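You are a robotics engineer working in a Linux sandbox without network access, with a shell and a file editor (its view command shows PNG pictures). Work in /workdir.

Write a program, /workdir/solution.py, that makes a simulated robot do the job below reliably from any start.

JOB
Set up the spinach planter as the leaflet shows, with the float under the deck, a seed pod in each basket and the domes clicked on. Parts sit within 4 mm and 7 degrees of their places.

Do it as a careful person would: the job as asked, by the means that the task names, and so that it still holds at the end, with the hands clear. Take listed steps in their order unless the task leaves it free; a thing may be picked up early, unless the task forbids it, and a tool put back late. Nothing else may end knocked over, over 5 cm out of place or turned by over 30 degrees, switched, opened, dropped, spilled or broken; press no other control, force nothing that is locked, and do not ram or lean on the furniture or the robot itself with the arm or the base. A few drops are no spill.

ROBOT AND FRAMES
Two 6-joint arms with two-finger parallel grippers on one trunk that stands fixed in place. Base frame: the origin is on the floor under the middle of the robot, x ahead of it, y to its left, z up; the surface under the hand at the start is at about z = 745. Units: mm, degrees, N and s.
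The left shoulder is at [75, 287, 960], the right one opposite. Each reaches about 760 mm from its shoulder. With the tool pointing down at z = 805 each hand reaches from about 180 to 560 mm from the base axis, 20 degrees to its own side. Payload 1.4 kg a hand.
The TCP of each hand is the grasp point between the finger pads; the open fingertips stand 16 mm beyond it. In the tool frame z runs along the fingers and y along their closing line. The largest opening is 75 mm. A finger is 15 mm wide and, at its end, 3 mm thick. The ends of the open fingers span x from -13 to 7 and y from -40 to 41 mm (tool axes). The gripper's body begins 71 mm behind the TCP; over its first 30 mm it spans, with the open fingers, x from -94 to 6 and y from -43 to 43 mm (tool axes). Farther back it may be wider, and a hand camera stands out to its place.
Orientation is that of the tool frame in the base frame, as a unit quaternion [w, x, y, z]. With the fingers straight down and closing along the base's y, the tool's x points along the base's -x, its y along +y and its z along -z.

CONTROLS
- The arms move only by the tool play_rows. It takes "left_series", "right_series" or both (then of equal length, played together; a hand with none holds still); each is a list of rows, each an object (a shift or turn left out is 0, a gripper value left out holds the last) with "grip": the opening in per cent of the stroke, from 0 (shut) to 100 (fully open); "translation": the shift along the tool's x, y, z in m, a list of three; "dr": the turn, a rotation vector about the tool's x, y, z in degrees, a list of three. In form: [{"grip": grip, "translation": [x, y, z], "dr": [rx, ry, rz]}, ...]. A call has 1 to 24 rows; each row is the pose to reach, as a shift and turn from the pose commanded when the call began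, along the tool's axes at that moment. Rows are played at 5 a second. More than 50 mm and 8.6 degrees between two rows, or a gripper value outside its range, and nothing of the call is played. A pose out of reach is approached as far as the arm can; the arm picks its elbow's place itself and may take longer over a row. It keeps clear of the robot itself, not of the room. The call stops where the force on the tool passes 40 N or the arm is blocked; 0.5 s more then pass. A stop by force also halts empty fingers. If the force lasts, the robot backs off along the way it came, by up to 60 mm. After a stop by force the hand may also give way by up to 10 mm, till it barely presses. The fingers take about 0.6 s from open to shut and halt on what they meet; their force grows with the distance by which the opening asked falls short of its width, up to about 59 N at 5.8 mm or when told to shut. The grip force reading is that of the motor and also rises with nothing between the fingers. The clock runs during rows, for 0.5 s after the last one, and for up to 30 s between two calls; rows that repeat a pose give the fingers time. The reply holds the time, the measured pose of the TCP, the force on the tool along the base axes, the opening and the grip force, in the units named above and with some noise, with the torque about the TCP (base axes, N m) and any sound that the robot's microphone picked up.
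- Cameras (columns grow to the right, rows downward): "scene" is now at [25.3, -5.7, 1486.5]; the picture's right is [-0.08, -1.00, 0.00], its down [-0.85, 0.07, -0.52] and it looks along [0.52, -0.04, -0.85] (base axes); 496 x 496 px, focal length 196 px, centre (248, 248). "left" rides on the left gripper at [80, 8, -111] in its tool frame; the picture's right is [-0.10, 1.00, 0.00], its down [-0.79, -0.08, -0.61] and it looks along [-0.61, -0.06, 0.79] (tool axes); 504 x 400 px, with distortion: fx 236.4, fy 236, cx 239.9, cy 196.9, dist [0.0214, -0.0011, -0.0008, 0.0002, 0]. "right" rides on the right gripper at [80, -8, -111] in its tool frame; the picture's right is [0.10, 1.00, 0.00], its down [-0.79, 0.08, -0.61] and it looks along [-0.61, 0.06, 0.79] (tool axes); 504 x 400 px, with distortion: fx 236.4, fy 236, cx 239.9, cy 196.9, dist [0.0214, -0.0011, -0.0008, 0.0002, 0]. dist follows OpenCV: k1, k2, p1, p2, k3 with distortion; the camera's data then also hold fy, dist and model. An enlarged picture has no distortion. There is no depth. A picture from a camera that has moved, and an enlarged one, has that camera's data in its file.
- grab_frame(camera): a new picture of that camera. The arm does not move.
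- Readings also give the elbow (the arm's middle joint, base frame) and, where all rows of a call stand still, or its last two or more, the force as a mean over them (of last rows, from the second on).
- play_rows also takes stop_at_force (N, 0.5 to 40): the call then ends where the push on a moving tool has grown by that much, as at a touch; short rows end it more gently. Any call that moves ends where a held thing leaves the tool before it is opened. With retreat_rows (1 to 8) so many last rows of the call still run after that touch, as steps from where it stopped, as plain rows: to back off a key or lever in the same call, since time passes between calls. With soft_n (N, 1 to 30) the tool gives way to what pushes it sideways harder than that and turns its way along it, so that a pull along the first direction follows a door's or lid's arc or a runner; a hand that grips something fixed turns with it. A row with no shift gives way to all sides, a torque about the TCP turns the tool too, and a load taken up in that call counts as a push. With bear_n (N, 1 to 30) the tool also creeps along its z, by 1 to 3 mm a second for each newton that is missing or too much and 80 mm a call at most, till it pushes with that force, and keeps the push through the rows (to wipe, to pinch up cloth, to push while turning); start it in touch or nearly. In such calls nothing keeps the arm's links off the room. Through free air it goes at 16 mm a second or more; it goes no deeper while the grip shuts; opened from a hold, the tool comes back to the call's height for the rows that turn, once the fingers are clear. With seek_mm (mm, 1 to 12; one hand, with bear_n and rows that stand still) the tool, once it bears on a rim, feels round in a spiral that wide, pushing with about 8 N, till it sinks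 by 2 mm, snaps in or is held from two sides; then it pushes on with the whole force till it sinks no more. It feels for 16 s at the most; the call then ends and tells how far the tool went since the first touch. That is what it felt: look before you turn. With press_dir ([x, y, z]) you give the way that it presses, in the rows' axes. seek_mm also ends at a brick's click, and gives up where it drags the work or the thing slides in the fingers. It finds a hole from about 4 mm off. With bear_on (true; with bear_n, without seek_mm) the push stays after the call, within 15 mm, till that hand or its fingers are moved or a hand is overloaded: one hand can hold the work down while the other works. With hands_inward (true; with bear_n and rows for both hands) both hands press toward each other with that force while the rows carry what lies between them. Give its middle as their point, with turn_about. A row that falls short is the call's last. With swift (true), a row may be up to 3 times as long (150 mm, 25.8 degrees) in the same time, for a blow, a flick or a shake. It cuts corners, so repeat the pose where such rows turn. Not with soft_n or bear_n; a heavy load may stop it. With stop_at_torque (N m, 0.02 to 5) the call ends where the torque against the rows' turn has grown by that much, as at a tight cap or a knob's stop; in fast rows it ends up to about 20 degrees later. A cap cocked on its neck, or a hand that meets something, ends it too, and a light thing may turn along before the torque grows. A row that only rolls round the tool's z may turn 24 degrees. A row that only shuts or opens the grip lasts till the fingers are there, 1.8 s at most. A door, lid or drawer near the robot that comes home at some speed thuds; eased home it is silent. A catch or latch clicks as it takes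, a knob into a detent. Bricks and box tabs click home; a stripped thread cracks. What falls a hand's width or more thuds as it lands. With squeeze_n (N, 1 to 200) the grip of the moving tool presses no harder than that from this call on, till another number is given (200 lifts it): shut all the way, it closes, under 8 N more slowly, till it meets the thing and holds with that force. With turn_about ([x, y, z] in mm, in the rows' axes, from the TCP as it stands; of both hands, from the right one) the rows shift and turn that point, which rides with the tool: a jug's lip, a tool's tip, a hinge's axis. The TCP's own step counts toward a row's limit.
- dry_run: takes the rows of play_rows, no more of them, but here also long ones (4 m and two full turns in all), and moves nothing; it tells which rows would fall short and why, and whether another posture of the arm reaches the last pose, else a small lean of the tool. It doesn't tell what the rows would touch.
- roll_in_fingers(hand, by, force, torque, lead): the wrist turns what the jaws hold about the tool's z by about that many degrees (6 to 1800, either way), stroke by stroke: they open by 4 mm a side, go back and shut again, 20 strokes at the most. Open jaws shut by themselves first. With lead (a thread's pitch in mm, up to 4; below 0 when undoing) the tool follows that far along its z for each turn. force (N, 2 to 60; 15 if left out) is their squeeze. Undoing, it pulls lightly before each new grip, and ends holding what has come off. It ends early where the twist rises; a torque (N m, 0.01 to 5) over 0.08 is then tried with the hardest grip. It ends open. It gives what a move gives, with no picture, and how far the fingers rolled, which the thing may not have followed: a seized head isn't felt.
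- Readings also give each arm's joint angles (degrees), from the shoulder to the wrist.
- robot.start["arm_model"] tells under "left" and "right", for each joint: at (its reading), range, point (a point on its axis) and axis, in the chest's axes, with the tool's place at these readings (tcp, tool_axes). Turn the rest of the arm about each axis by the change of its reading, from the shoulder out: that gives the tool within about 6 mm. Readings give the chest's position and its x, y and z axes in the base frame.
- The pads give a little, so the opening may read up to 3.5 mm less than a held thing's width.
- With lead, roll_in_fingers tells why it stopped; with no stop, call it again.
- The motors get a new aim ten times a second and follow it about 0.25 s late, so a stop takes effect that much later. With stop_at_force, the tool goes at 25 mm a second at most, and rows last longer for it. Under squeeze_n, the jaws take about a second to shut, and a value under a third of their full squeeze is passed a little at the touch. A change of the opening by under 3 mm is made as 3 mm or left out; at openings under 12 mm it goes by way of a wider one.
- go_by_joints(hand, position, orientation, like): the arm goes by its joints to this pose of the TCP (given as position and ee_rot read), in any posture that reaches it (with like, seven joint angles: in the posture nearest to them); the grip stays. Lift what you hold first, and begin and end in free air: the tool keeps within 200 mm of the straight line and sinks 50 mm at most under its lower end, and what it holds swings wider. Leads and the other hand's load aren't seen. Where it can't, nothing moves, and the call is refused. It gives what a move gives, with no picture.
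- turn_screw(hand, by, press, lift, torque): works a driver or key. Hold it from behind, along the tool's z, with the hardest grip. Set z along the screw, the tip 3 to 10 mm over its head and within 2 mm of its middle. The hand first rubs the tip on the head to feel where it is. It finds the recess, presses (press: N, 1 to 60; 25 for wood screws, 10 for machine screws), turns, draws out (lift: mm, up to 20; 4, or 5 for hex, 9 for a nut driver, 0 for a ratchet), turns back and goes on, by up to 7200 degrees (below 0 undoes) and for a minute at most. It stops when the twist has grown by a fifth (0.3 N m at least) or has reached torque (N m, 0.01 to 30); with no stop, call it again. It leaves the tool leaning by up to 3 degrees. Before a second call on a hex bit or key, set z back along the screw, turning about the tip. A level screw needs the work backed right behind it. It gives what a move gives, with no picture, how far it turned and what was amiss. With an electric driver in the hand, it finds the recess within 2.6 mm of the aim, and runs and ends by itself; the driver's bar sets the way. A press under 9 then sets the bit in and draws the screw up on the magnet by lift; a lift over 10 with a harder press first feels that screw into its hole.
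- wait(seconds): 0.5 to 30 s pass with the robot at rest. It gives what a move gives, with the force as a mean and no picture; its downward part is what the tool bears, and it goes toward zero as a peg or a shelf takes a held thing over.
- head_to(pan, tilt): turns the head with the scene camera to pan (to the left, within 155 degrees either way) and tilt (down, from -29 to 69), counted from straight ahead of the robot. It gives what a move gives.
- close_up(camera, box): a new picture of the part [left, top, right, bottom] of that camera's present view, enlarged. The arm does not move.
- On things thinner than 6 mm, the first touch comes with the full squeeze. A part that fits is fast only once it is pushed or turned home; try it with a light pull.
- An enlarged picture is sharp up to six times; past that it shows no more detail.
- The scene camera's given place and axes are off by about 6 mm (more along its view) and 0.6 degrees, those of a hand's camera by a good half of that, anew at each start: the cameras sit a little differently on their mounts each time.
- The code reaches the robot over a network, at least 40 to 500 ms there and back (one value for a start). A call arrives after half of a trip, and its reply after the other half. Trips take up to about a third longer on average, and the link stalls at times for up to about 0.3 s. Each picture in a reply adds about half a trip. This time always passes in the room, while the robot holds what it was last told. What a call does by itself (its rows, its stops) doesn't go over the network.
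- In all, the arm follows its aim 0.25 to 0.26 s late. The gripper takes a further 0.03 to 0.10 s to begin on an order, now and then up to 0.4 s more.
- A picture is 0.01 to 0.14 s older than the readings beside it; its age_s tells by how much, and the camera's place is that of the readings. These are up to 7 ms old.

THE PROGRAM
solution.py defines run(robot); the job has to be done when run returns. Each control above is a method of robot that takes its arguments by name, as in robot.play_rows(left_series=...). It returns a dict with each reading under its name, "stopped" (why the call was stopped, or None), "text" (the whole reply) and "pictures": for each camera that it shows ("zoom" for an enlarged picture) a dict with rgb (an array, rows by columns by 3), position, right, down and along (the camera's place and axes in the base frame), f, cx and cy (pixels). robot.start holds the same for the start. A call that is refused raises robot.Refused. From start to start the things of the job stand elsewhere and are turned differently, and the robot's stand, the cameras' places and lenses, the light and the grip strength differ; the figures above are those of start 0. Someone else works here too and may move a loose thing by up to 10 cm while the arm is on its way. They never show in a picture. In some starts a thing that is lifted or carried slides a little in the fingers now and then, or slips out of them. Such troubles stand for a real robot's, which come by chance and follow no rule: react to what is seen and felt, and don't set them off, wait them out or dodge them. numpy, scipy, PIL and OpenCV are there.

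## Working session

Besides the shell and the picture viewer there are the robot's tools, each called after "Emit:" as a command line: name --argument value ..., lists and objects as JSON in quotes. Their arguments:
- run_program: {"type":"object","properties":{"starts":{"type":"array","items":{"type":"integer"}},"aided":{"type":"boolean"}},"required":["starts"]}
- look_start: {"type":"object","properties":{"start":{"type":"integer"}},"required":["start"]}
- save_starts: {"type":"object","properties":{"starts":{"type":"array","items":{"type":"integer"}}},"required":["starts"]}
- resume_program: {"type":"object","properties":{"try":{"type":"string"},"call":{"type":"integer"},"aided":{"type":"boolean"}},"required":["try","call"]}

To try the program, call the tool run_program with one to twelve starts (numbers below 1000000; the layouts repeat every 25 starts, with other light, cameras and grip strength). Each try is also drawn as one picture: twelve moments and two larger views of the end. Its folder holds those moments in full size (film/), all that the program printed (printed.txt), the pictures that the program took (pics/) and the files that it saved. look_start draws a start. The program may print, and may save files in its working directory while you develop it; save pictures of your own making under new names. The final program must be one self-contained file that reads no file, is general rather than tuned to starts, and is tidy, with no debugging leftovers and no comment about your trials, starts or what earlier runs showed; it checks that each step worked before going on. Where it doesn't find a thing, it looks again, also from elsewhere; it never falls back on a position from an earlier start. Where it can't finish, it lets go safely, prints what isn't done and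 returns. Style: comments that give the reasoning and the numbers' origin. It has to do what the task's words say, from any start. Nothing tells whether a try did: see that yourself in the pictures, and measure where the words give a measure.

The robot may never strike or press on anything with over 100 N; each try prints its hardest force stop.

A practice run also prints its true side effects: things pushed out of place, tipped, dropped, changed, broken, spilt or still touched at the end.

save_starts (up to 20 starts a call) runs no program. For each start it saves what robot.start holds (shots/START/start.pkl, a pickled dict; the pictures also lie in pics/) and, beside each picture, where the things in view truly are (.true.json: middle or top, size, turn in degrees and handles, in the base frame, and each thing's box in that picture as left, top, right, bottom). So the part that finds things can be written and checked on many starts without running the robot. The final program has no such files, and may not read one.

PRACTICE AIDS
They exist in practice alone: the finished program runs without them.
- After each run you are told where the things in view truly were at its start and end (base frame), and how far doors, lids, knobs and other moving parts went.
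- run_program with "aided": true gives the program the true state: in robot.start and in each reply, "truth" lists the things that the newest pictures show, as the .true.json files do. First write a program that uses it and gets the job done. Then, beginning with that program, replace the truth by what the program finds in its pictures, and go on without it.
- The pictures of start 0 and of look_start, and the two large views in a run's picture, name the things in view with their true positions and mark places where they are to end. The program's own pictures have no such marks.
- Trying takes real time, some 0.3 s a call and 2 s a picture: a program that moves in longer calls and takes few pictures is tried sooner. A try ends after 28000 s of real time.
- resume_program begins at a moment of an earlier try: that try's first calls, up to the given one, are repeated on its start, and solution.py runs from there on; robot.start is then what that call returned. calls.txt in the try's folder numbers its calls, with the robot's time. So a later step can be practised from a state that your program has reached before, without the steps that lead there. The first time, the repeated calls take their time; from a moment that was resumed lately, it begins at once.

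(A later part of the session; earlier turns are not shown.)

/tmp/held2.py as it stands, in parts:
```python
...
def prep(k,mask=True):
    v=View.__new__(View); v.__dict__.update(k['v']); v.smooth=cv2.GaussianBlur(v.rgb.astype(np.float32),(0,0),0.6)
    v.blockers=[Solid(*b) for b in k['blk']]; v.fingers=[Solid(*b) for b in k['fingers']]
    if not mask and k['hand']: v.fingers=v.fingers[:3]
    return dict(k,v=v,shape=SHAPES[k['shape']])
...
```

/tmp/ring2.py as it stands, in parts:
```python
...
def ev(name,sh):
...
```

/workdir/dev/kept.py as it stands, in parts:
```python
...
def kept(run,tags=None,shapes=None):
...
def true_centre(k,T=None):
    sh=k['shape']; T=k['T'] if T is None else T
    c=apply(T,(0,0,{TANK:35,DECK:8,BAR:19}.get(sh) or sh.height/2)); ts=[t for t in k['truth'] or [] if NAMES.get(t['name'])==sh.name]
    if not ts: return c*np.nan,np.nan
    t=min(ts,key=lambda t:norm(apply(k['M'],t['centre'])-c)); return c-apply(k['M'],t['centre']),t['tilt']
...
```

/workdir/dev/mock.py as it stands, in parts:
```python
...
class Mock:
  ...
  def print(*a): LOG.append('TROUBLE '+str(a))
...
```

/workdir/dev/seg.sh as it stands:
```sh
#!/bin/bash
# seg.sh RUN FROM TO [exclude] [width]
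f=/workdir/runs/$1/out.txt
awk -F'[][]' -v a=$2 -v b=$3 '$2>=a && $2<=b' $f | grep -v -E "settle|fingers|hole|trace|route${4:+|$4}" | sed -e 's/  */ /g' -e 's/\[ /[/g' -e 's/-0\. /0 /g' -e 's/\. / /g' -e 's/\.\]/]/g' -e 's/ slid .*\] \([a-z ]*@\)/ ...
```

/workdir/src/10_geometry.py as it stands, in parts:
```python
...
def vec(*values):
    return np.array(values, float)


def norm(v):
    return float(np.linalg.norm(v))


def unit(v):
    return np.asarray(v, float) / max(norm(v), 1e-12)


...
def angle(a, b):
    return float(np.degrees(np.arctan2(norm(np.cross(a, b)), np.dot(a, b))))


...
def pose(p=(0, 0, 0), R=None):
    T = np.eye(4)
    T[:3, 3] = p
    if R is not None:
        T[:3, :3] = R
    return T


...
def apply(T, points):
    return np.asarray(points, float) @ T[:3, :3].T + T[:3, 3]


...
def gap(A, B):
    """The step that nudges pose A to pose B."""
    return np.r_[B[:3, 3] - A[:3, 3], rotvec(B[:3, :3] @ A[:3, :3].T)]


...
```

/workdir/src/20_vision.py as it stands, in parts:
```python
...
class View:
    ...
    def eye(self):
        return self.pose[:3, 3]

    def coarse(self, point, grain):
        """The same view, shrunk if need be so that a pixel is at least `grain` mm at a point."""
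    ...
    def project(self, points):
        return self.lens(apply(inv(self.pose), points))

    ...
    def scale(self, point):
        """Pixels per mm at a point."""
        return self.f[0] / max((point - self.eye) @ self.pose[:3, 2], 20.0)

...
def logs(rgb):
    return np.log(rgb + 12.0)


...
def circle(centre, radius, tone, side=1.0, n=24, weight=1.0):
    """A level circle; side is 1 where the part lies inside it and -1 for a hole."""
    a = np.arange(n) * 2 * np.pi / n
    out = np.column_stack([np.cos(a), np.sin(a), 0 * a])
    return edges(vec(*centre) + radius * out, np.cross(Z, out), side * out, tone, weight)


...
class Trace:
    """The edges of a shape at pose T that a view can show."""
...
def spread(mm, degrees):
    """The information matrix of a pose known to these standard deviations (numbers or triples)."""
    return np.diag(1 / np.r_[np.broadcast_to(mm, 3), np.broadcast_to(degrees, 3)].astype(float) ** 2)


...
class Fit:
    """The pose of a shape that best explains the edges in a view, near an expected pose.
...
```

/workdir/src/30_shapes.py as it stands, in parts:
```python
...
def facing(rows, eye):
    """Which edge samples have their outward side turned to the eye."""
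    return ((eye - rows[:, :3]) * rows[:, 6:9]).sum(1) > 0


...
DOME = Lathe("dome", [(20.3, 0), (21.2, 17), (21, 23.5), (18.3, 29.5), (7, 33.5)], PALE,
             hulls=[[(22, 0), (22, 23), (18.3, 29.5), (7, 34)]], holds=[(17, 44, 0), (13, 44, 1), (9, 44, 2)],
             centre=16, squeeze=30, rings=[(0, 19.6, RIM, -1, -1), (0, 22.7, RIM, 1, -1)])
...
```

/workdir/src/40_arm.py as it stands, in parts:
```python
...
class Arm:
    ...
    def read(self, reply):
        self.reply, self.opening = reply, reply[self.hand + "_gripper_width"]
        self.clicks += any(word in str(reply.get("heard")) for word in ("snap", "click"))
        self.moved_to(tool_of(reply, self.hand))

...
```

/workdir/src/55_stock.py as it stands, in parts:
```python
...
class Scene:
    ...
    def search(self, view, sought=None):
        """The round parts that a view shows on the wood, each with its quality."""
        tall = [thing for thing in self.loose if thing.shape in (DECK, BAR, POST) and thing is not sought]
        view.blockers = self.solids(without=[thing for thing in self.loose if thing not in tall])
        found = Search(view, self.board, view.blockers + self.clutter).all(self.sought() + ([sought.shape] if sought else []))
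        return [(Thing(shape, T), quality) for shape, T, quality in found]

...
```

View /workdir/pics/h.png

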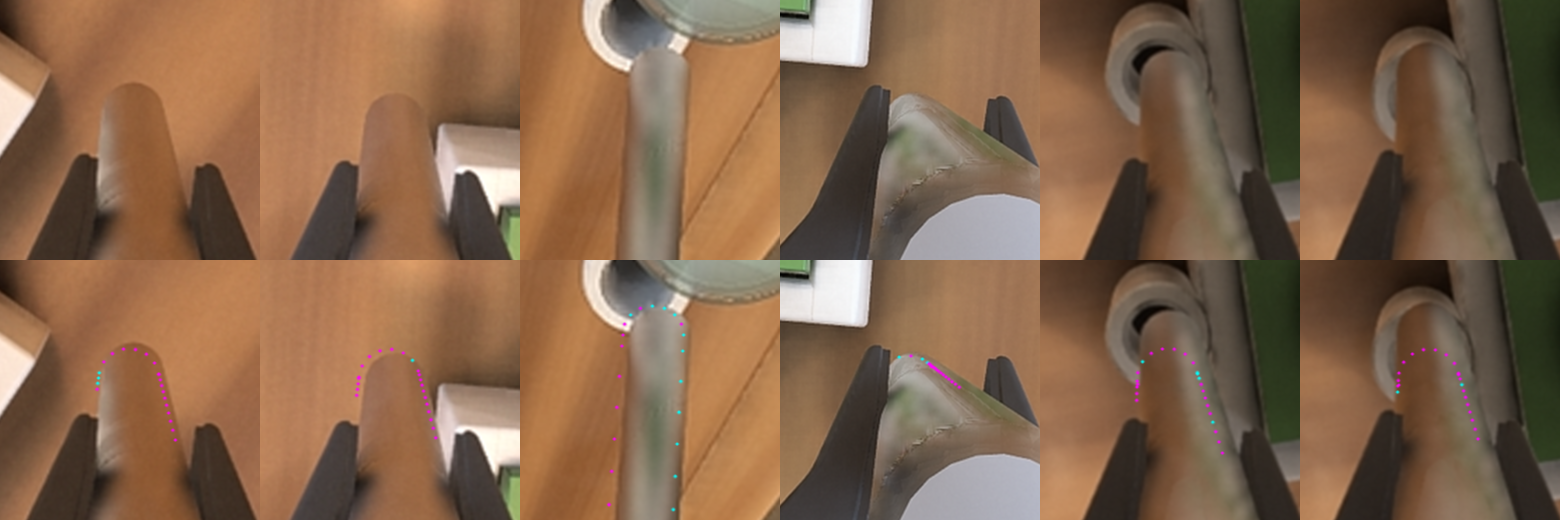

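```bash
cd /workdir && dev/seg.sh 022_start4 455 545 "survey|again|edges|reach|close|basket 0|place|lined|bearings" 135 | head -48; grep -h -B3 "\] grip" runs/02[12]_start*/out.txt >/dev/null; python3 - <<'E'
import re,glob,collections,numpy as np
D=collections.defaultdict(list)
for f in glob.glob('/workdir/runs/02[12]_start*/out.txt'):
    cur=None
    for l in open(f):
        m=re.search(r'===== \d+ (\w+)',l)
        if m: cur=m.group(1)
        m=re.search(r'\] grip .* width ([\d.]+) (\d+)',l)
        if m: D[cur,int(m.group(2))].append(round(float(m.group(1))-int(m.group(2)),1))
for k,v in sorted(D.items()): print(k,len(v),np.median(v),sorted(v)[:3],sorted(v)[-3:])
E
```

```text
[457] seated dome [-0.4000000059604645, -0.6800000071525574, 0.7599999904632568] TRUE (([0.4, 108 , 104 ]), 0, 0.0)
[460] plan right 3.1 [249.2 -505.9 767.4] tilt 18 q [-51 25 125 28 -11 -18] 64 hold [0.5 0 20 ] 10
[462] plan right 1.5 [245.9 -506.9 772.7] tilt 0 q [-46 27 121 32 -2 -15] 64 hold [0 0 17] 0
[467] grip [-1.1 1.7 -1.1 0.3 0.2 0 ] width 46.4 44
[469] SLIDE dome [3 -4.9 -1.3] [422.0, -75.0, 898.0] 25
[470] held 0.72 0.53 38 1.6 [-0.6 0.4 -0.4 -0.1 0.9 0 ] dome@[427 -83 900] t1 ERR [-2.4 -1 2.1] t25
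[476] lower [1.1 5.3] [0.2, 0.8, 7.5] dome@[322 -85 876] t0 ERR [-3.6 -2.4 2 ] t23
[479] held 0.66 0.56 39 1.2 [-0.5 0 -0.3 -0.2 0.8 0 ] dome@[429 -88 900] t1 ERR [-1.4 -2.8 2.3] t23
[479] TAKEN as slid dome@[429 -87 899] t12 ERR [-1.7 -1.8 0.9] t23
[488] lower [1 -0.3] [0.2, -0.3, 0.8] dome@[325 -86 870] t0 ERR [-2.8 -2.7 -0.5] t11
[490] lower [1.6 3.4] [1.3, 1.4, 4.5] dome@[325 -86 864] t1 ERR [-3.3 -2.2 -1.3] t10
[491] HEARD None stopped in row 10 (right hand): the force on the tool passed its limit at 40 N (the readings are from after the stop);
[502] seated dome [-0.4000000059604645, -0.699999988079071, 0.7699999809265137] TRUE (([1.2, 107.9, 104 ]), 0, 0.0)
[505] plan right 3.5 [243.4 -506.4 767.4] tilt 22 q [-57 17 138 13 -19 -23] 64 hold [0 0 20] 0
[507] plan right 2.5 [243.3 -507.8 768.1] tilt 19 q [-52 18 136 22 -20 -77] 64 hold [0 0 17] 0
[509] plan right 2.9 [247.3 -507.2 765.8] tilt 27 q [-57 19 136 21 -28 -84] 64 hold [0 0 17] 0
[515] grip [0.2 0.8 -0.9 -0.1 -0.2 0 ] width 41.6 44
[518] held 1.0 1.0 37 7.2 [-0.6 -0.6 2.5 -0.1 0.1 0 ] dome@[383 -86 902] t0 ERR [-0.8 2.1 -4.6] t4
[526] lower [0.6 -0.2] [0.2, 0.4, 1.4] dome@[327 -84 871] t0 ERR [-0.8 2.1 -6.5] t4
[528] lower [0 0.9] [0.1, -0.3, 2.7] dome@[326 -85 861] t0 ERR [-0.1 2.5 -6.8] t4
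[529] lower [0.2 2.5] [0.3, 0.8, 3.9] dome@[326 -84 861] t0 ERR [-0.3 2.6 -6.8] t4
[534] seated dome [-0.05000000074505806, -0.17000000178813934, 0.2199999988079071] TRUE (([6.2, 55.9, 105 ]), 16, -112.0)
[539] touch right [37 17 103 60 7 84] [-0.3 -0.7 4.4 0 -0.1 -0.1]
[540] push 15 [-0.3 -1.8 2.6 -0.3 -0.2 -0.1] [-0.7, -1.0, 19.5] dome@[323 -85 861] t0 ERR [-6.2 -5.1 -1.2] t17
[541] push 18 [-0.6 -2.1 1.6 -0.4 0 -0.1] [-0.1, -1.4, 23.3] dome@[323 -85 861] t0 ERR [-6.2 -6.1 -1.2] t17
[542] push 21 [-1.6 -2.6 0.6 -0.5 0.1 0 ] [0.1, -0.7, 24.2] dome@[323 -85 861] t0 ERR [-6.2 -6.1 -1.2] t17
[543] push 24 [-2.1 -3 -2.5 -0.8 0.4 -0.1] [0.4, -0.2, 26.3] dome@[323 -85 861] t0 ERR [-6.2 -6.1 -1.2] t17
[544] push 27 [-2.4 -3 -3.2 -0.9 0.5 0 ] [0.5, -1.1, 30.0] dome@[323 -85 861] t0 ERR [-6.2 -6.1 -1.2] t17
('basket', 44) 28 -1.95 [-2.8, -2.7, -2.6] [-1.4, -1.4, -1.3]
('deck', 22) 22 -1.8 [-1.9, -1.9, -1.9] [-1.7, -1.7, -1.7]
('dome', 44) 40 -2.25 [-2.6, -2.6, -2.6] [-1.2, 0.5, 2.4]
('float', 9) 13 -1.2 [-8.0, -2.1, -1.3] [-1.1, -1.0, -1.0]
('float', 30) 6 -1.2 [-1.3, -1.3, -1.2] [-1.2, -1.1, -0.7]
('light', 48) 1 -0.4 [-0.4] [-0.4]
('light', 49) 1 -0.5 [-0.5] [-0.5]
('pod', 24) 1 -0.9 [-0.9] [-0.9]
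('pod', 26) 29 -1.4 [-1.5, -1.5, -1.5] [-1.2, -1.1, -1.1]
('post', 14) 5 -1.4 [-1.4, -1.4, -1.4] [-1.4, -1.3, -1.2]
```

```bash
cd /workdir && cat > /tmp/ring4.py <<'E'
exec(open('/tmp/ring2.py').read().split("ev('now'")[0])
class Close(Shape):
    def __init__(s,r0,r1,h,d,grain,tone=vec(-1,1.5,1.5),zmin=15): s.h,s.d,s.grain,s.zmin=h,d,grain,zmin; s.inner,s.outer=circle((0,0,0),r0,tone,-1,n=32),circle((0,0,0),r1,tone,1,n=32)
    def outline(s,eye):
        inner=s.inner.copy(); inner[~facing(inner,eye),2]=s.h*(eye[2]>0)
        sil=DOME.outline(eye); sil=sil[sil[:,2]>s.zmin]; sil[:,:3]+=s.d*sil[:,6:9]
        return np.vstack([inner,s.outer[facing(s.outer,eye)|(eye[2]<0)],sil])
if __name__=='__main__':
  for a in [(19,22,0,0,1.0),(19,22,0,.7,1.0),(19,22,0,1.2,.7),(19,22,1,.7,1.0),(19,22,1,1.2,.7),(19.3,22.3,1,1.2,.7),(19.3,22.3,1,1.2,.5),(19.3,22.3,1.5,.8,.7),(19.3,22.3,1.5,-.6,.7)]: ev(str(a),Close(*a))
E
python3 /tmp/ring4.py
```

```text
(19, 22, 0, 0, 1.0) ray 0.5/2.8 up 1.8/1.4 side 0.6/0.8 tilt -2.9/3.1 sup 0.77/0.63 weak 0.49/0.26 60
(19, 22, 0, 0.7, 1.0) ray 2.3/3.4 up 1.8/1.5 side 0.7/0.9 tilt -4.3/3.4 sup 0.77/0.65 weak 0.48/0.26 60
(19, 22, 0, 1.2, 0.7) ray 1.9/3.0 up 1.7/1.4 side 0.6/1.0 tilt -4.2/3.5 sup 0.80/0.63 weak 0.39/0.19 60
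(19, 22, 1, 0.7, 1.0) ray 1.6/3.2 up 1.6/1.4 side 0.7/0.9 tilt -4.0/3.6 sup 0.77/0.65 weak 0.49/0.25 60
(19, 22, 1, 1.2, 0.7) ray 0.9/2.2 up 1.6/1.4 side 0.6/0.8 tilt -3.9/3.6 sup 0.78/0.62 weak 0.41/0.21 60
(19.3, 22.3, 1, 1.2, 0.7) ray 2.3/3.3 up 1.7/1.4 side 0.7/0.9 tilt -3.0/3.6 sup 0.78/0.61 weak 0.44/0.25 60
(19.3, 22.3, 1, 1.2, 0.5) ray 2.1/3.1 up 1.8/1.6 side 0.6/0.9 tilt -3.4/3.0 sup 0.75/0.57 weak 0.36/0.20 60
(19.3, 22.3, 1.5, 0.8, 0.7) ray 1.5/3.3 up 1.7/1.5 side 0.6/0.9 tilt -2.4/3.0 sup 0.78/0.57 weak 0.44/0.23 60
(19.3, 22.3, 1.5, -0.6, 0.7) ray -0.8/3.6 up 2.0/1.5 side 0.3/0.9 tilt -0.6/2.8 sup 0.66/0.54 weak 0.35/0.20 60
```

```bash
cd /workdir && cat > /tmp/ring5.py <<'E'
exec(open('/tmp/ring4.py').read().split("if __name__")[0].replace("KS=[","KS=0 and ["))
ims=[]
for i in (54,129,69):
    k=prep(rows[i],False); v=k['v']; T=k['tool']@k['held']; sh=Close(19,22,0,0,1.0)
    f=Fit(v,sh,T,spread((3,3,3),1),reaches=(8,5,3,2,2)); T=f.pose; c=apply(T,DOME.middle); s=520/(58*v.scale(c))
    g=logs(v.smooth)@vec(-1,1.5,1.5); g=cv2.resize(g.astype(np.float32),None,fx=s,fy=s,interpolation=cv2.INTER_CUBIC)
    g=np.clip(128+350*(g-cv2.GaussianBlur(g,(0,0),12)),0,255).astype(np.uint8); im=np.dstack([g]*3)
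    tr=Trace(v.coarse(c,1.0),sh,T); off,found=tr.search(2)
    for p,o,fo in zip(v.project(apply(T,tr.points)),off,found): cv2.circle(im,tuple(int(x) for x in (p+.5)*s),2,(0,255,255) if fo and abs(o)<1 else (255,0,255),-1)
    ims.append(cv2.getRectSubPix(im,(520,520),tuple(float(round(x)) for x in (v.project(c)+.5)*s)))
cv2.imwrite('/workdir/pics/h.png',np.hstack(ims)[...,::-1])
E
python3 /tmp/ring5.py
```

```text
(no output)
```

View /workdir/pics/h.png

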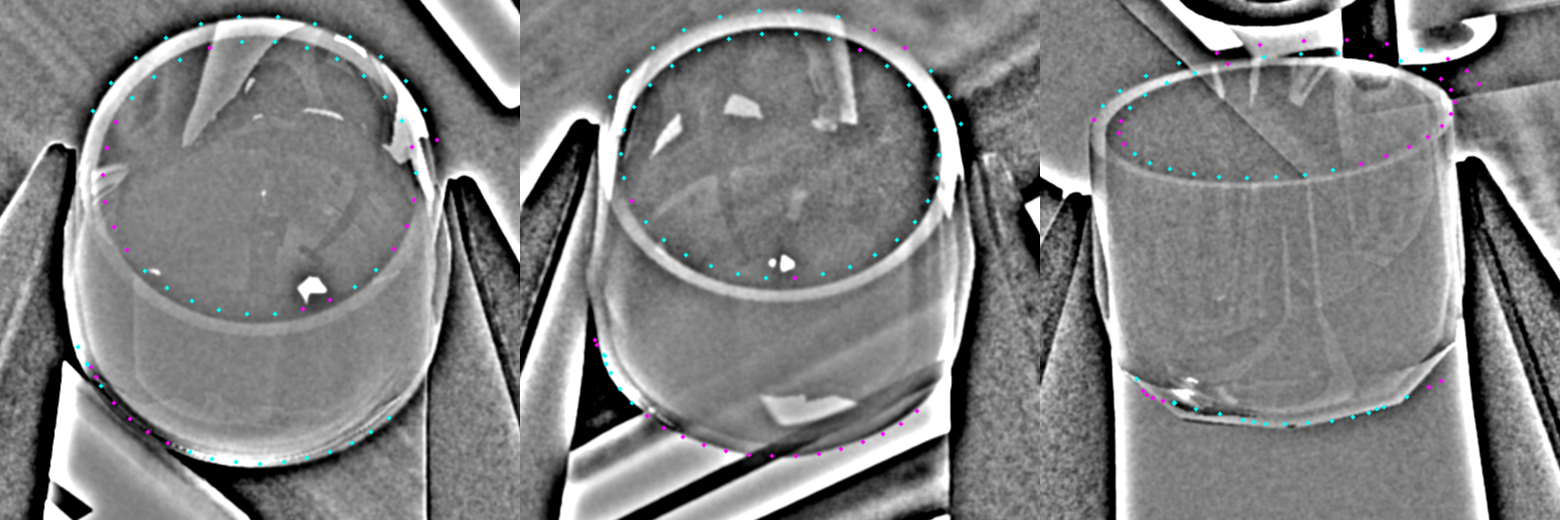

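```bash
cd /workdir && cat > /tmp/ring6.py <<'E'
exec(open('/tmp/ring2.py').read().split("ev('now'")[0].replace("reaches=(8,5,3,2,2)","reaches=(12,8,5,3,2,2)"))
class Rim(Shape):
    def __init__(s,r0,r1,grain,full=0,tone=vec(-1,1.5,1.5)): s.grain,s.full=grain,full; s.inner,s.outer=circle((0,0,0),r0,tone,-1,n=36),circle((0,0,0),r1,tone,1,n=36)
    def outline(s,eye): return np.vstack([s.inner,s.outer[(facing(s.outer,eye)|(eye[2]<0)|(s.full>0))&(s.full>=0)]])
if __name__=='__main__':
  for a in [(20.5,22.4,.35),(20.5,22.4,.5),(20.3,22.5,.5),(20.3,22.5,.5,1),(20.3,22.5,.5,-1),(20.3,22.5,.35,-1),(20.3,22.5,.5,0,vec(-1,2.5,2.5)),(20.3,22.5,.5,1,vec(1,2,2)),(20.5,22.4,.35,1,vec(1,2,2))]: ev(str(a),Rim(*a))
E
python3 /tmp/ring6.py
```

```text
(20.5, 22.4, 0.35) ray 8.0/2.0 up 1.9/1.6 side 0.8/1.0 tilt -4.1/4.4 sup 0.88/0.68 weak 0.51/0.29 60
(20.5, 22.4, 0.5) ray 7.5/2.1 up 1.9/1.5 side 0.8/0.9 tilt -3.8/3.7 sup 0.87/0.73 weak 0.54/0.30 60
(20.3, 22.5, 0.5) ray 7.2/2.3 up 1.9/1.5 side 0.8/0.9 tilt -3.8/3.6 sup 0.86/0.74 weak 0.53/0.31 60
(20.3, 22.5, 0.5, 1) ray 7.3/2.1 up 1.9/1.5 side 0.8/0.9 tilt -3.8/3.2 sup 0.74/0.61 weak 0.36/0.21 60
(20.3, 22.5, 0.5, -1) ray 5.4/2.4 up 1.8/1.7 side 0.7/0.9 tilt -3.3/4.3 sup 0.86/0.69 weak 0.53/0.28 60
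(20.3, 22.5, 0.35, -1) ray 6.4/2.9 up 1.8/1.7 side 0.7/1.0 tilt -3.9/5.2 sup 0.83/0.64 weak 0.44/0.17 60
(20.3, 22.5, 0.5, 0, array([-1. ,  2.5,  2.5])) ray 7.2/2.1 up 1.9/1.5 side 0.8/0.9 tilt -3.8/3.6 sup 0.87/0.76 weak 0.56/0.32 60
(20.3, 22.5, 0.5, 1, array([1., 2., 2.])) ray 7.3/1.9 up 1.9/1.6 side 0.8/1.0 tilt -3.9/3.4 sup 0.83/0.71 weak 0.52/0.33 60
(20.5, 22.4, 0.35, 1, array([1., 2., 2.])) ray 8.1/1.8 up 1.9/1.6 side 0.8/1.0 tilt -4.1/4.2 sup 0.83/0.70 weak 0.53/0.33 60
```

```bash
cd /workdir && cat > /tmp/ring7.py <<'E'
exec(open('/workdir/dev/kept.py').read())
import pickle,os
class Rim(Shape):
    def __init__(s,r0,r1,grain,full=0,tone=vec(-1,2.5,2.5)): s.grain,s.full=grain,full; s.inner,s.outer=circle((0,0,0),r0,tone,-1,n=36),circle((0,0,0),r1,tone,1,n=36)
    def outline(s,eye): return np.vstack([s.inner,s.outer[(facing(s.outer,eye)|(eye[2]<0)|(s.full>0))&(s.full>=0)]])
KS=sum((kept(run,['again','close'],['dome']) for run in ['022_start%d'%s for s in (1,2,3,4,9,11)]),[])
if __name__=='__main__':
  sh=Rim(20.4,22.4,.5); out=[]
  for k in KS:
    v,T=k['v'],k['T']; e0,t=true_centre(k,T)
    if not norm(e0)<12: continue
    f=Fit(v,sh,T,spread(5,8),reaches=(12,8,5,3,2,2)); ray=unit(T[:3,3]-v.eye); e,_=true_centre(k,f.pose)
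    up=unit(np.cross(ray,np.cross(Z,ray))); g=gap(T,f.pose)
    out.append((t,angle(T[:3,2],Z),angle(f.pose[:3,2],Z),g[3:]@unit(np.cross(Z,ray)),e0@ray,e@ray,e0@up,e@up,f.support,f.weakest,v.scale(T[:3,3])))
  o=np.array(out); np.set_printoptions(precision=1,suppress=True,linewidth=200)
  up=o[:,0]<3; print(up.sum(),'upright med',np.median(o[up],0),'\n sd',np.percentile(abs(o[up]-np.median(o[up],0)),85,axis=0)); print(o[~up])
E
python3 /tmp/ring7.py
```

```text
30 upright med [ 0.   0.7  4.4  0.7 -0.4 -1.1 -0.8  0.1  0.4  0.1  3.6] 
 sd [0.  0.9 9.5 7.8 0.9 6.6 1.5 1.6 0.1 0.  1.3]
[[ 18.   21.6  17.8  -3.7  -0.4   0.8  -0.3   1.4   1.    0.9   3.2]
 [ 18.   21.6  17.7  -3.7  -0.5   1.1   0.8   2.6   1.    0.9   4.6]
 [ 19.   21.7  18.7  -2.9  -0.5   0.5  -0.7   1.    1.    0.9   3.1]
 [ 19.   21.6  18.7  -2.8  -0.6   0.4   0.3   2.    1.    0.9   4.6]
 [ 19.   21.   18.6  -2.1  -0.5   0.2  -0.7   1.    1.    0.8   2.9]
 [ 19.   21.   18.7  -2.   -0.6   0.3   0.1   1.8   1.    0.9   4.6]
 [ 19.   21.3  18.4  -2.6  -0.3   0.6  -0.4   1.3   1.    0.8   2.9]
 [ 19.   21.3  18.6  -2.5  -0.5   0.5  -0.    1.7   1.    0.9   4.6]
 [180.  177.9 179.9  -1.4  -2.    0.4  -0.2  -0.4   0.9   0.6   3.3]
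 [180.  178.1 179.7  -1.5  -2.2  -0.3  -0.7  -0.8   0.9   0.6   5. ]
 [ 14.    0.2  14.1  -1.    3.9   1.2  -1.6  -0.    1.    0.9   2.8]
 [ 14.    1.2  14.   -1.4   2.7   1.1  -1.5   0.1   1.    1.    4.3]
 [ 18.   20.5  17.7  -2.3  -1.1  -0.6  -2.7  -0.8   0.8   0.3   3. ]
 [ 18.   20.9  17.5  -2.8  -1.6  -0.9  -2.4  -0.6   0.8   0.3   4.2]
 [ 20.   22.5  19.9  -1.9  -0.2   0.   -1.8   0.    0.8   0.3   3.1]
 [ 20.   22.7  20.1  -1.4  -0.6  -0.6  -2.7  -0.8   0.8   0.2   4.3]
 [ 25.    0.5  18.6  14.7  -4.4 -10.8  -1.    3.7   0.4   0.2   2.4]
 [ 25.    1.9  10.4   8.7  -4.8   3.4  -1.4   3.5   0.6   0.2   4.3]
 [ 22.   19.4  16.8   8.2  -0.6   7.2  -1.    0.8   0.7   0.5   2.7]
 [ 22.   27.   33.2  -5.7   4.2  -6.9   0.9  -1.3   0.6   0.1   2.5]
 [ 22.   26.6  18.2   8.7   3.6   4.1  -0.3   0.9   0.8   0.4   4.3]]
```

```bash
cd /workdir && grep -h -A2 "\] touch" runs/02[12]_start*/out.txt | grep -E "touch|push|HEARD" | sed -e 's/  */ /g' -e 's/\[ /[/g' | awk '/touch/{printf "\n%s", $0; next} /HEARD/{printf " snap"; next} {printf " |%s %s", $3,$6}' | sed -e 's/touch \(.\)[a-z]* \[[^]]*\] \[[^ ]* [^ ]* \([^ ]*\) [^]]*\]/\1 \2/' | tr '\n' ';' | cut -c1-1500; sed -n 105,151p src/10_geometry.py; sed -n 229,238p src/70_job.py; cat dev/edit.py dev/state.py
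```

```text
;[566] l 0.4 snap |15 -3.3;[616] r 1.2 snap |15 -1.9;[660] r 1.1 snap |15 -2.;[827] r 1.5 snap |15 -1.1;[878] r 1.6 snap |15 -1.2;[597] r 1.7 snap |15 -1.6;[641] r 1.5 snap |15 -1.7;[790] r 1. snap |15 -1.6;[934] r 0.8 snap |15 -1.4;[431] l 1.2 snap |15 -1.9;[392] r 2.2 snap |15 -0.8;[539] r 4.4 |15 2.6 |18 1.6;[553] r 4.4 |15 2.6 |18 2.2;[592] l 1.4 snap |15 -3.3;[633] r 0.7 snap |15 -3.7;[678] r 1.3 snap |15 -3.3;[722] r 1.1 snap |15 -3.1
BASE = {hand: vec(60, 300 * SIDE[hand], 960) for hand in HANDS}
SHOULDER_OUT, UPPER_ARM = 20.0, 264.0
FOREARM, FOREARM_BEND = float(np.hypot(245, 60)), float(np.degrees(np.arctan2(60, 245)))
WRIST, HAND_LENGTH, TCP_OFFSET = 74.0, 166.3, 44.0
LOWEST = vec(-140, -80, 16, -88, -88, -118)
HIGHEST = vec(140, 118, 175, 88, 88, 118)


def links(hand, q):
    """The frames after each of the six joints, and last the tool's pose."""
    frames = [pose(BASE[hand], turn(Z * q[0]))]
    for offset, spin in (((SHOULDER_OUT, 0, 0), Y * q[1]), ((0, 0, UPPER_ARM), Y * q[2]),
                         ((-60, 0, 245), Y * q[3]), ((0, 0, WRIST), X * q[4]),
                         ((0, 0, 0), Z * q[5]), ((TCP_OFFSET, 0, HAND_LENGTH), Z * 0)):
        frames.append(frames[-1] @ pose(offset, turn(spin)))
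    return frames


def forward(hand, q):
    return links(hand, q)[-1]


def inverse(hand, T):
    """The joint angles (elbow up) for one tool pose or an array of them; NaN where the arm is too short."""
    wrist = T[..., :3, 3] - TCP_OFFSET * T[..., :3, 0] - HAND_LENGTH * T[..., :3, 2] - BASE[hand]
    yaw = np.arctan2(wrist[..., 1], wrist[..., 0])
    c, s = np.cos(yaw)[..., None], np.sin(yaw)[..., None]
    ahead, aside = c * T[..., 0, :3] + s * T[..., 1, :3], c * T[..., 1, :3] - s * T[..., 0, :3]
    pitch = np.arctan2(ahead[..., 2], T[..., 2, 2]) % (2 * np.pi)
    out = np.hypot(wrist[..., 0], wrist[..., 1]) - SHOULDER_OUT - WRIST * np.sin(pitch)
    up = wrist[..., 2] - WRIST * np.cos(pitch)
    c = (out ** 2 + up ** 2 - UPPER_ARM ** 2 - FOREARM ** 2) / (2 * UPPER_ARM * FOREARM)
    bend = np.arccos(np.where(abs(c) <= 1, c, np.nan))
    shoulder = np.arctan2(out, up) - np.arctan2(FOREARM * np.sin(bend), UPPER_ARM + FOREARM * c)
    elbow = bend + np.radians(FOREARM_BEND)
    side, roll = -np.arcsin(np.clip(aside[..., 2], -1, 1)), np.arctan2(aside[..., 0], aside[..., 1])
    return np.degrees(np.stack([yaw, shoulder, elbow, pitch - shoulder - elbow, side, roll], -1))


def slack(q):
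    """How many degrees the nearest joint is from the end of its range."""
    return np.nan_to_num(np.minimum(q - LOWEST, HIGHEST - q).min(-1), nan=-99.0)


def tool_of(reply, hand):
    w, x, y, z = reply[hand + "_ee_rot"]
    return pose(reply[hand + "_position"], Rotation.from_quat([x, y, z, w]).as_matrix())

    def sweep(self, shape):
        """Look for a part with the hand cameras, from all over the bench."""
        scene, known = self.scene, [thing.middle for thing in self.scene.loose]
        for arm in self.arms.values() if isinstance(shape, Lathe) else ():
            for x, y in ((280, 470), (430, 470), (430, 250), (280, 250), (280, 30), (430, 30)):
                at = vec(x, y * SIDE[arm.hand], 950)
                q = arm.roughly(pose(at, tool_axes(heading(at - BASE[arm.hand]), 5)))
                if slack(q) > 2 and scene.room().gaps(arm.balls(q, 75)).min() > 20:
                    self.travel(arm, q, 75)
def sub(f,a,b,n=1):
    f='/workdir/src/'+{'1':'10_geometry','2':'20_vision','3':'30_shapes','4':'40_arm','5':'50_scene','s':'55_stock','6':'60_plan','7':'70_job'}.get(f,f)+'.py'
    s=open(f).read(); assert s.count(a)>=1,(f,a); assert n==0 or s.count(a)==n,(f,a,s.count(a)); open(f,'w').write(s.replace(a,b))
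def between(f,a,b,new):
    """replace from the start of a up to (not including) b"""
    g='/workdir/src/'+{'1':'10_geometry','2':'20_vision','3':'30_shapes','4':'40_arm','5':'50_scene','s':'55_stock','6':'60_plan','7':'70_job'}.get(f,f)+'.py'
    s=open(g).read(); assert s.count(a)==1,(a,s.count(a)); i=s.index(a); j=s.index(b,i) if b else len(s); open(g,'w').write(s[:i]+new+s[j:])
exec(open('/workdir/dev/kept.py').read())
def note(*a): print('  ',*a)
def off_truth(*a): return ''
def in_tank(*a): return ''
def keep(*a): pass
def job_at(run,k):
    st=pickle.load(open('/workdir/runs/%s/state%02d.pkl'%(run,k),'rb')); L=load(run,False); S=SHAPES
    class R: pass
    r=R(); r.start=dict(L[0][2]); r.start['pictures']={c:dict(p,rgb=cv2.imdecode(p['rgb'],1)) for c,p in r.start['pictures'].items()}
    job=Job(r); sc=job.scene=Scene.__new__(Scene)
    sc.tank = sc.tank_then = st['tank']; sc.loose = [Thing(S[n], T) for n, T in st['loose']]; sc.fitted = [Thing(S[n], T) for n, T in st['fitted']]
    sc.holder = Thing(HOLDER, st['holder']); sc.clutter = [Solid(p) for p in st['clutter']]
    sc.wanted = [S[n] for n in st['wanted']]; sc.last_seen = {S[n]: T for n, T in st['last_seen'].items()}
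    sc.board = Board.__new__(Board); sc.board.pose = st['board']
    sc.board.solids = [box((0, 2000), (-2000, 2000), (0, BENCH_Z)), box(*zip(-BOARD_HALF, BOARD_HALF), (-20, 0)).at(sc.board.pose)]
    for h, a in job.arms.items(): a.__dict__.update(st['arms'][h])
    return job,st,L
def view_of(L,n,st):
    p=dict(list(L[n][2]['pictures'].values())[0]); p['rgb']=cv2.imdecode(p['rgb'],1); v=View(p); v.pose=st['correction']@v.given; return v
def wire(v,solids,im=None,col=(0,255,255)):
    im=v.rgb.copy() if im is None else im
    for s in solids:
        cv2.polylines(im,[cv2.convexHull(np.round(v.project(s.points)).astype(np.int32))],True,col,1)
    return im
```

```bash
cd /workdir && grep -h "\] trace 70" runs/02[12]_start*/out.txt | awk '{print $4,$5,$6}' | sort -k2,2n | head -24 | tr '\n' ';'; echo; grep -h "\] trace 70" runs/02[12]_start*/out.txt | awk '{print $6}' | sort -n | awk '{a[NR]=$1} END{print NR,a[1],a[int(NR*.02)],a[int(NR*.05)],a[int(NR*.2)],a[int(NR*.5)]}'; grep -h "\] bearings" runs/022_start*/out.txt | awk '{print $3,$4,$5}' | sort -k1,1n | head -16 | tr '\n' ';'; grep -c bearings runs/022_start*/out.txt | tr '\n' ' '; grep -n "POSTURES" src/*.py | cut -c1-200
```

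```text
0 0 0;0 0 0;0 0 0;0 0 0;0.95 0.49 126;0.85 0.57 221;0.84 0.59 232;0.85 0.6 232;0.73 0.61 132;0.84 0.62 249;0.84 0.63 313;0.81 0.64 154;0.85 0.64 246;0.85 0.64 246;0.85 0.64 246;0.86 0.64 247;0.76 0.65 231;0.76 0.65 231;0.76 0.65 231;0.76 0.65 231;0.76 0.65 231;0.76 0.65 231;0.77 0.65 232;0.77 0.65 232;
830 0 58 124 170 242
0.43 0.15 78;0.63 0.45 120;0.64 0.36 64;0.65 0.49 48;0.67 0.42 74;0.7 0.6 61;0.71 0.51 148;0.73 0.33 86;0.73 0.45 105;0.73 0.49 97;0.74 0.28 113;0.74 0.57 131;0.76 0.44 82;0.76 0.55 143;0.77 0.51 153;0.77 0.51 169;runs/022_start1/out.txt:9 runs/022_start11/out.txt:30 runs/022_start2/out.txt:32 runs/022_start3/out.txt:11 runs/022_start4/out.txt:19 runs/022_start9/out.txt:19 src/50_scene.py:135:POSTURES = {BASKET: (0, 180, 75), POD: (0, 180, 84), DOME: (0, 180, 90), FLOAT: (0, 99), POST: (0, 90)}
src/50_scene.py:204:            for tilt in POSTURES[shape]:
src/70_job.py:481:            turn(Z * yaw) @ turn(Y * tilt) for tilt in POSTURES[shape][shape is POST:] for yaw in range(0, 360, 45 if tilt % 180 else 360)]
```

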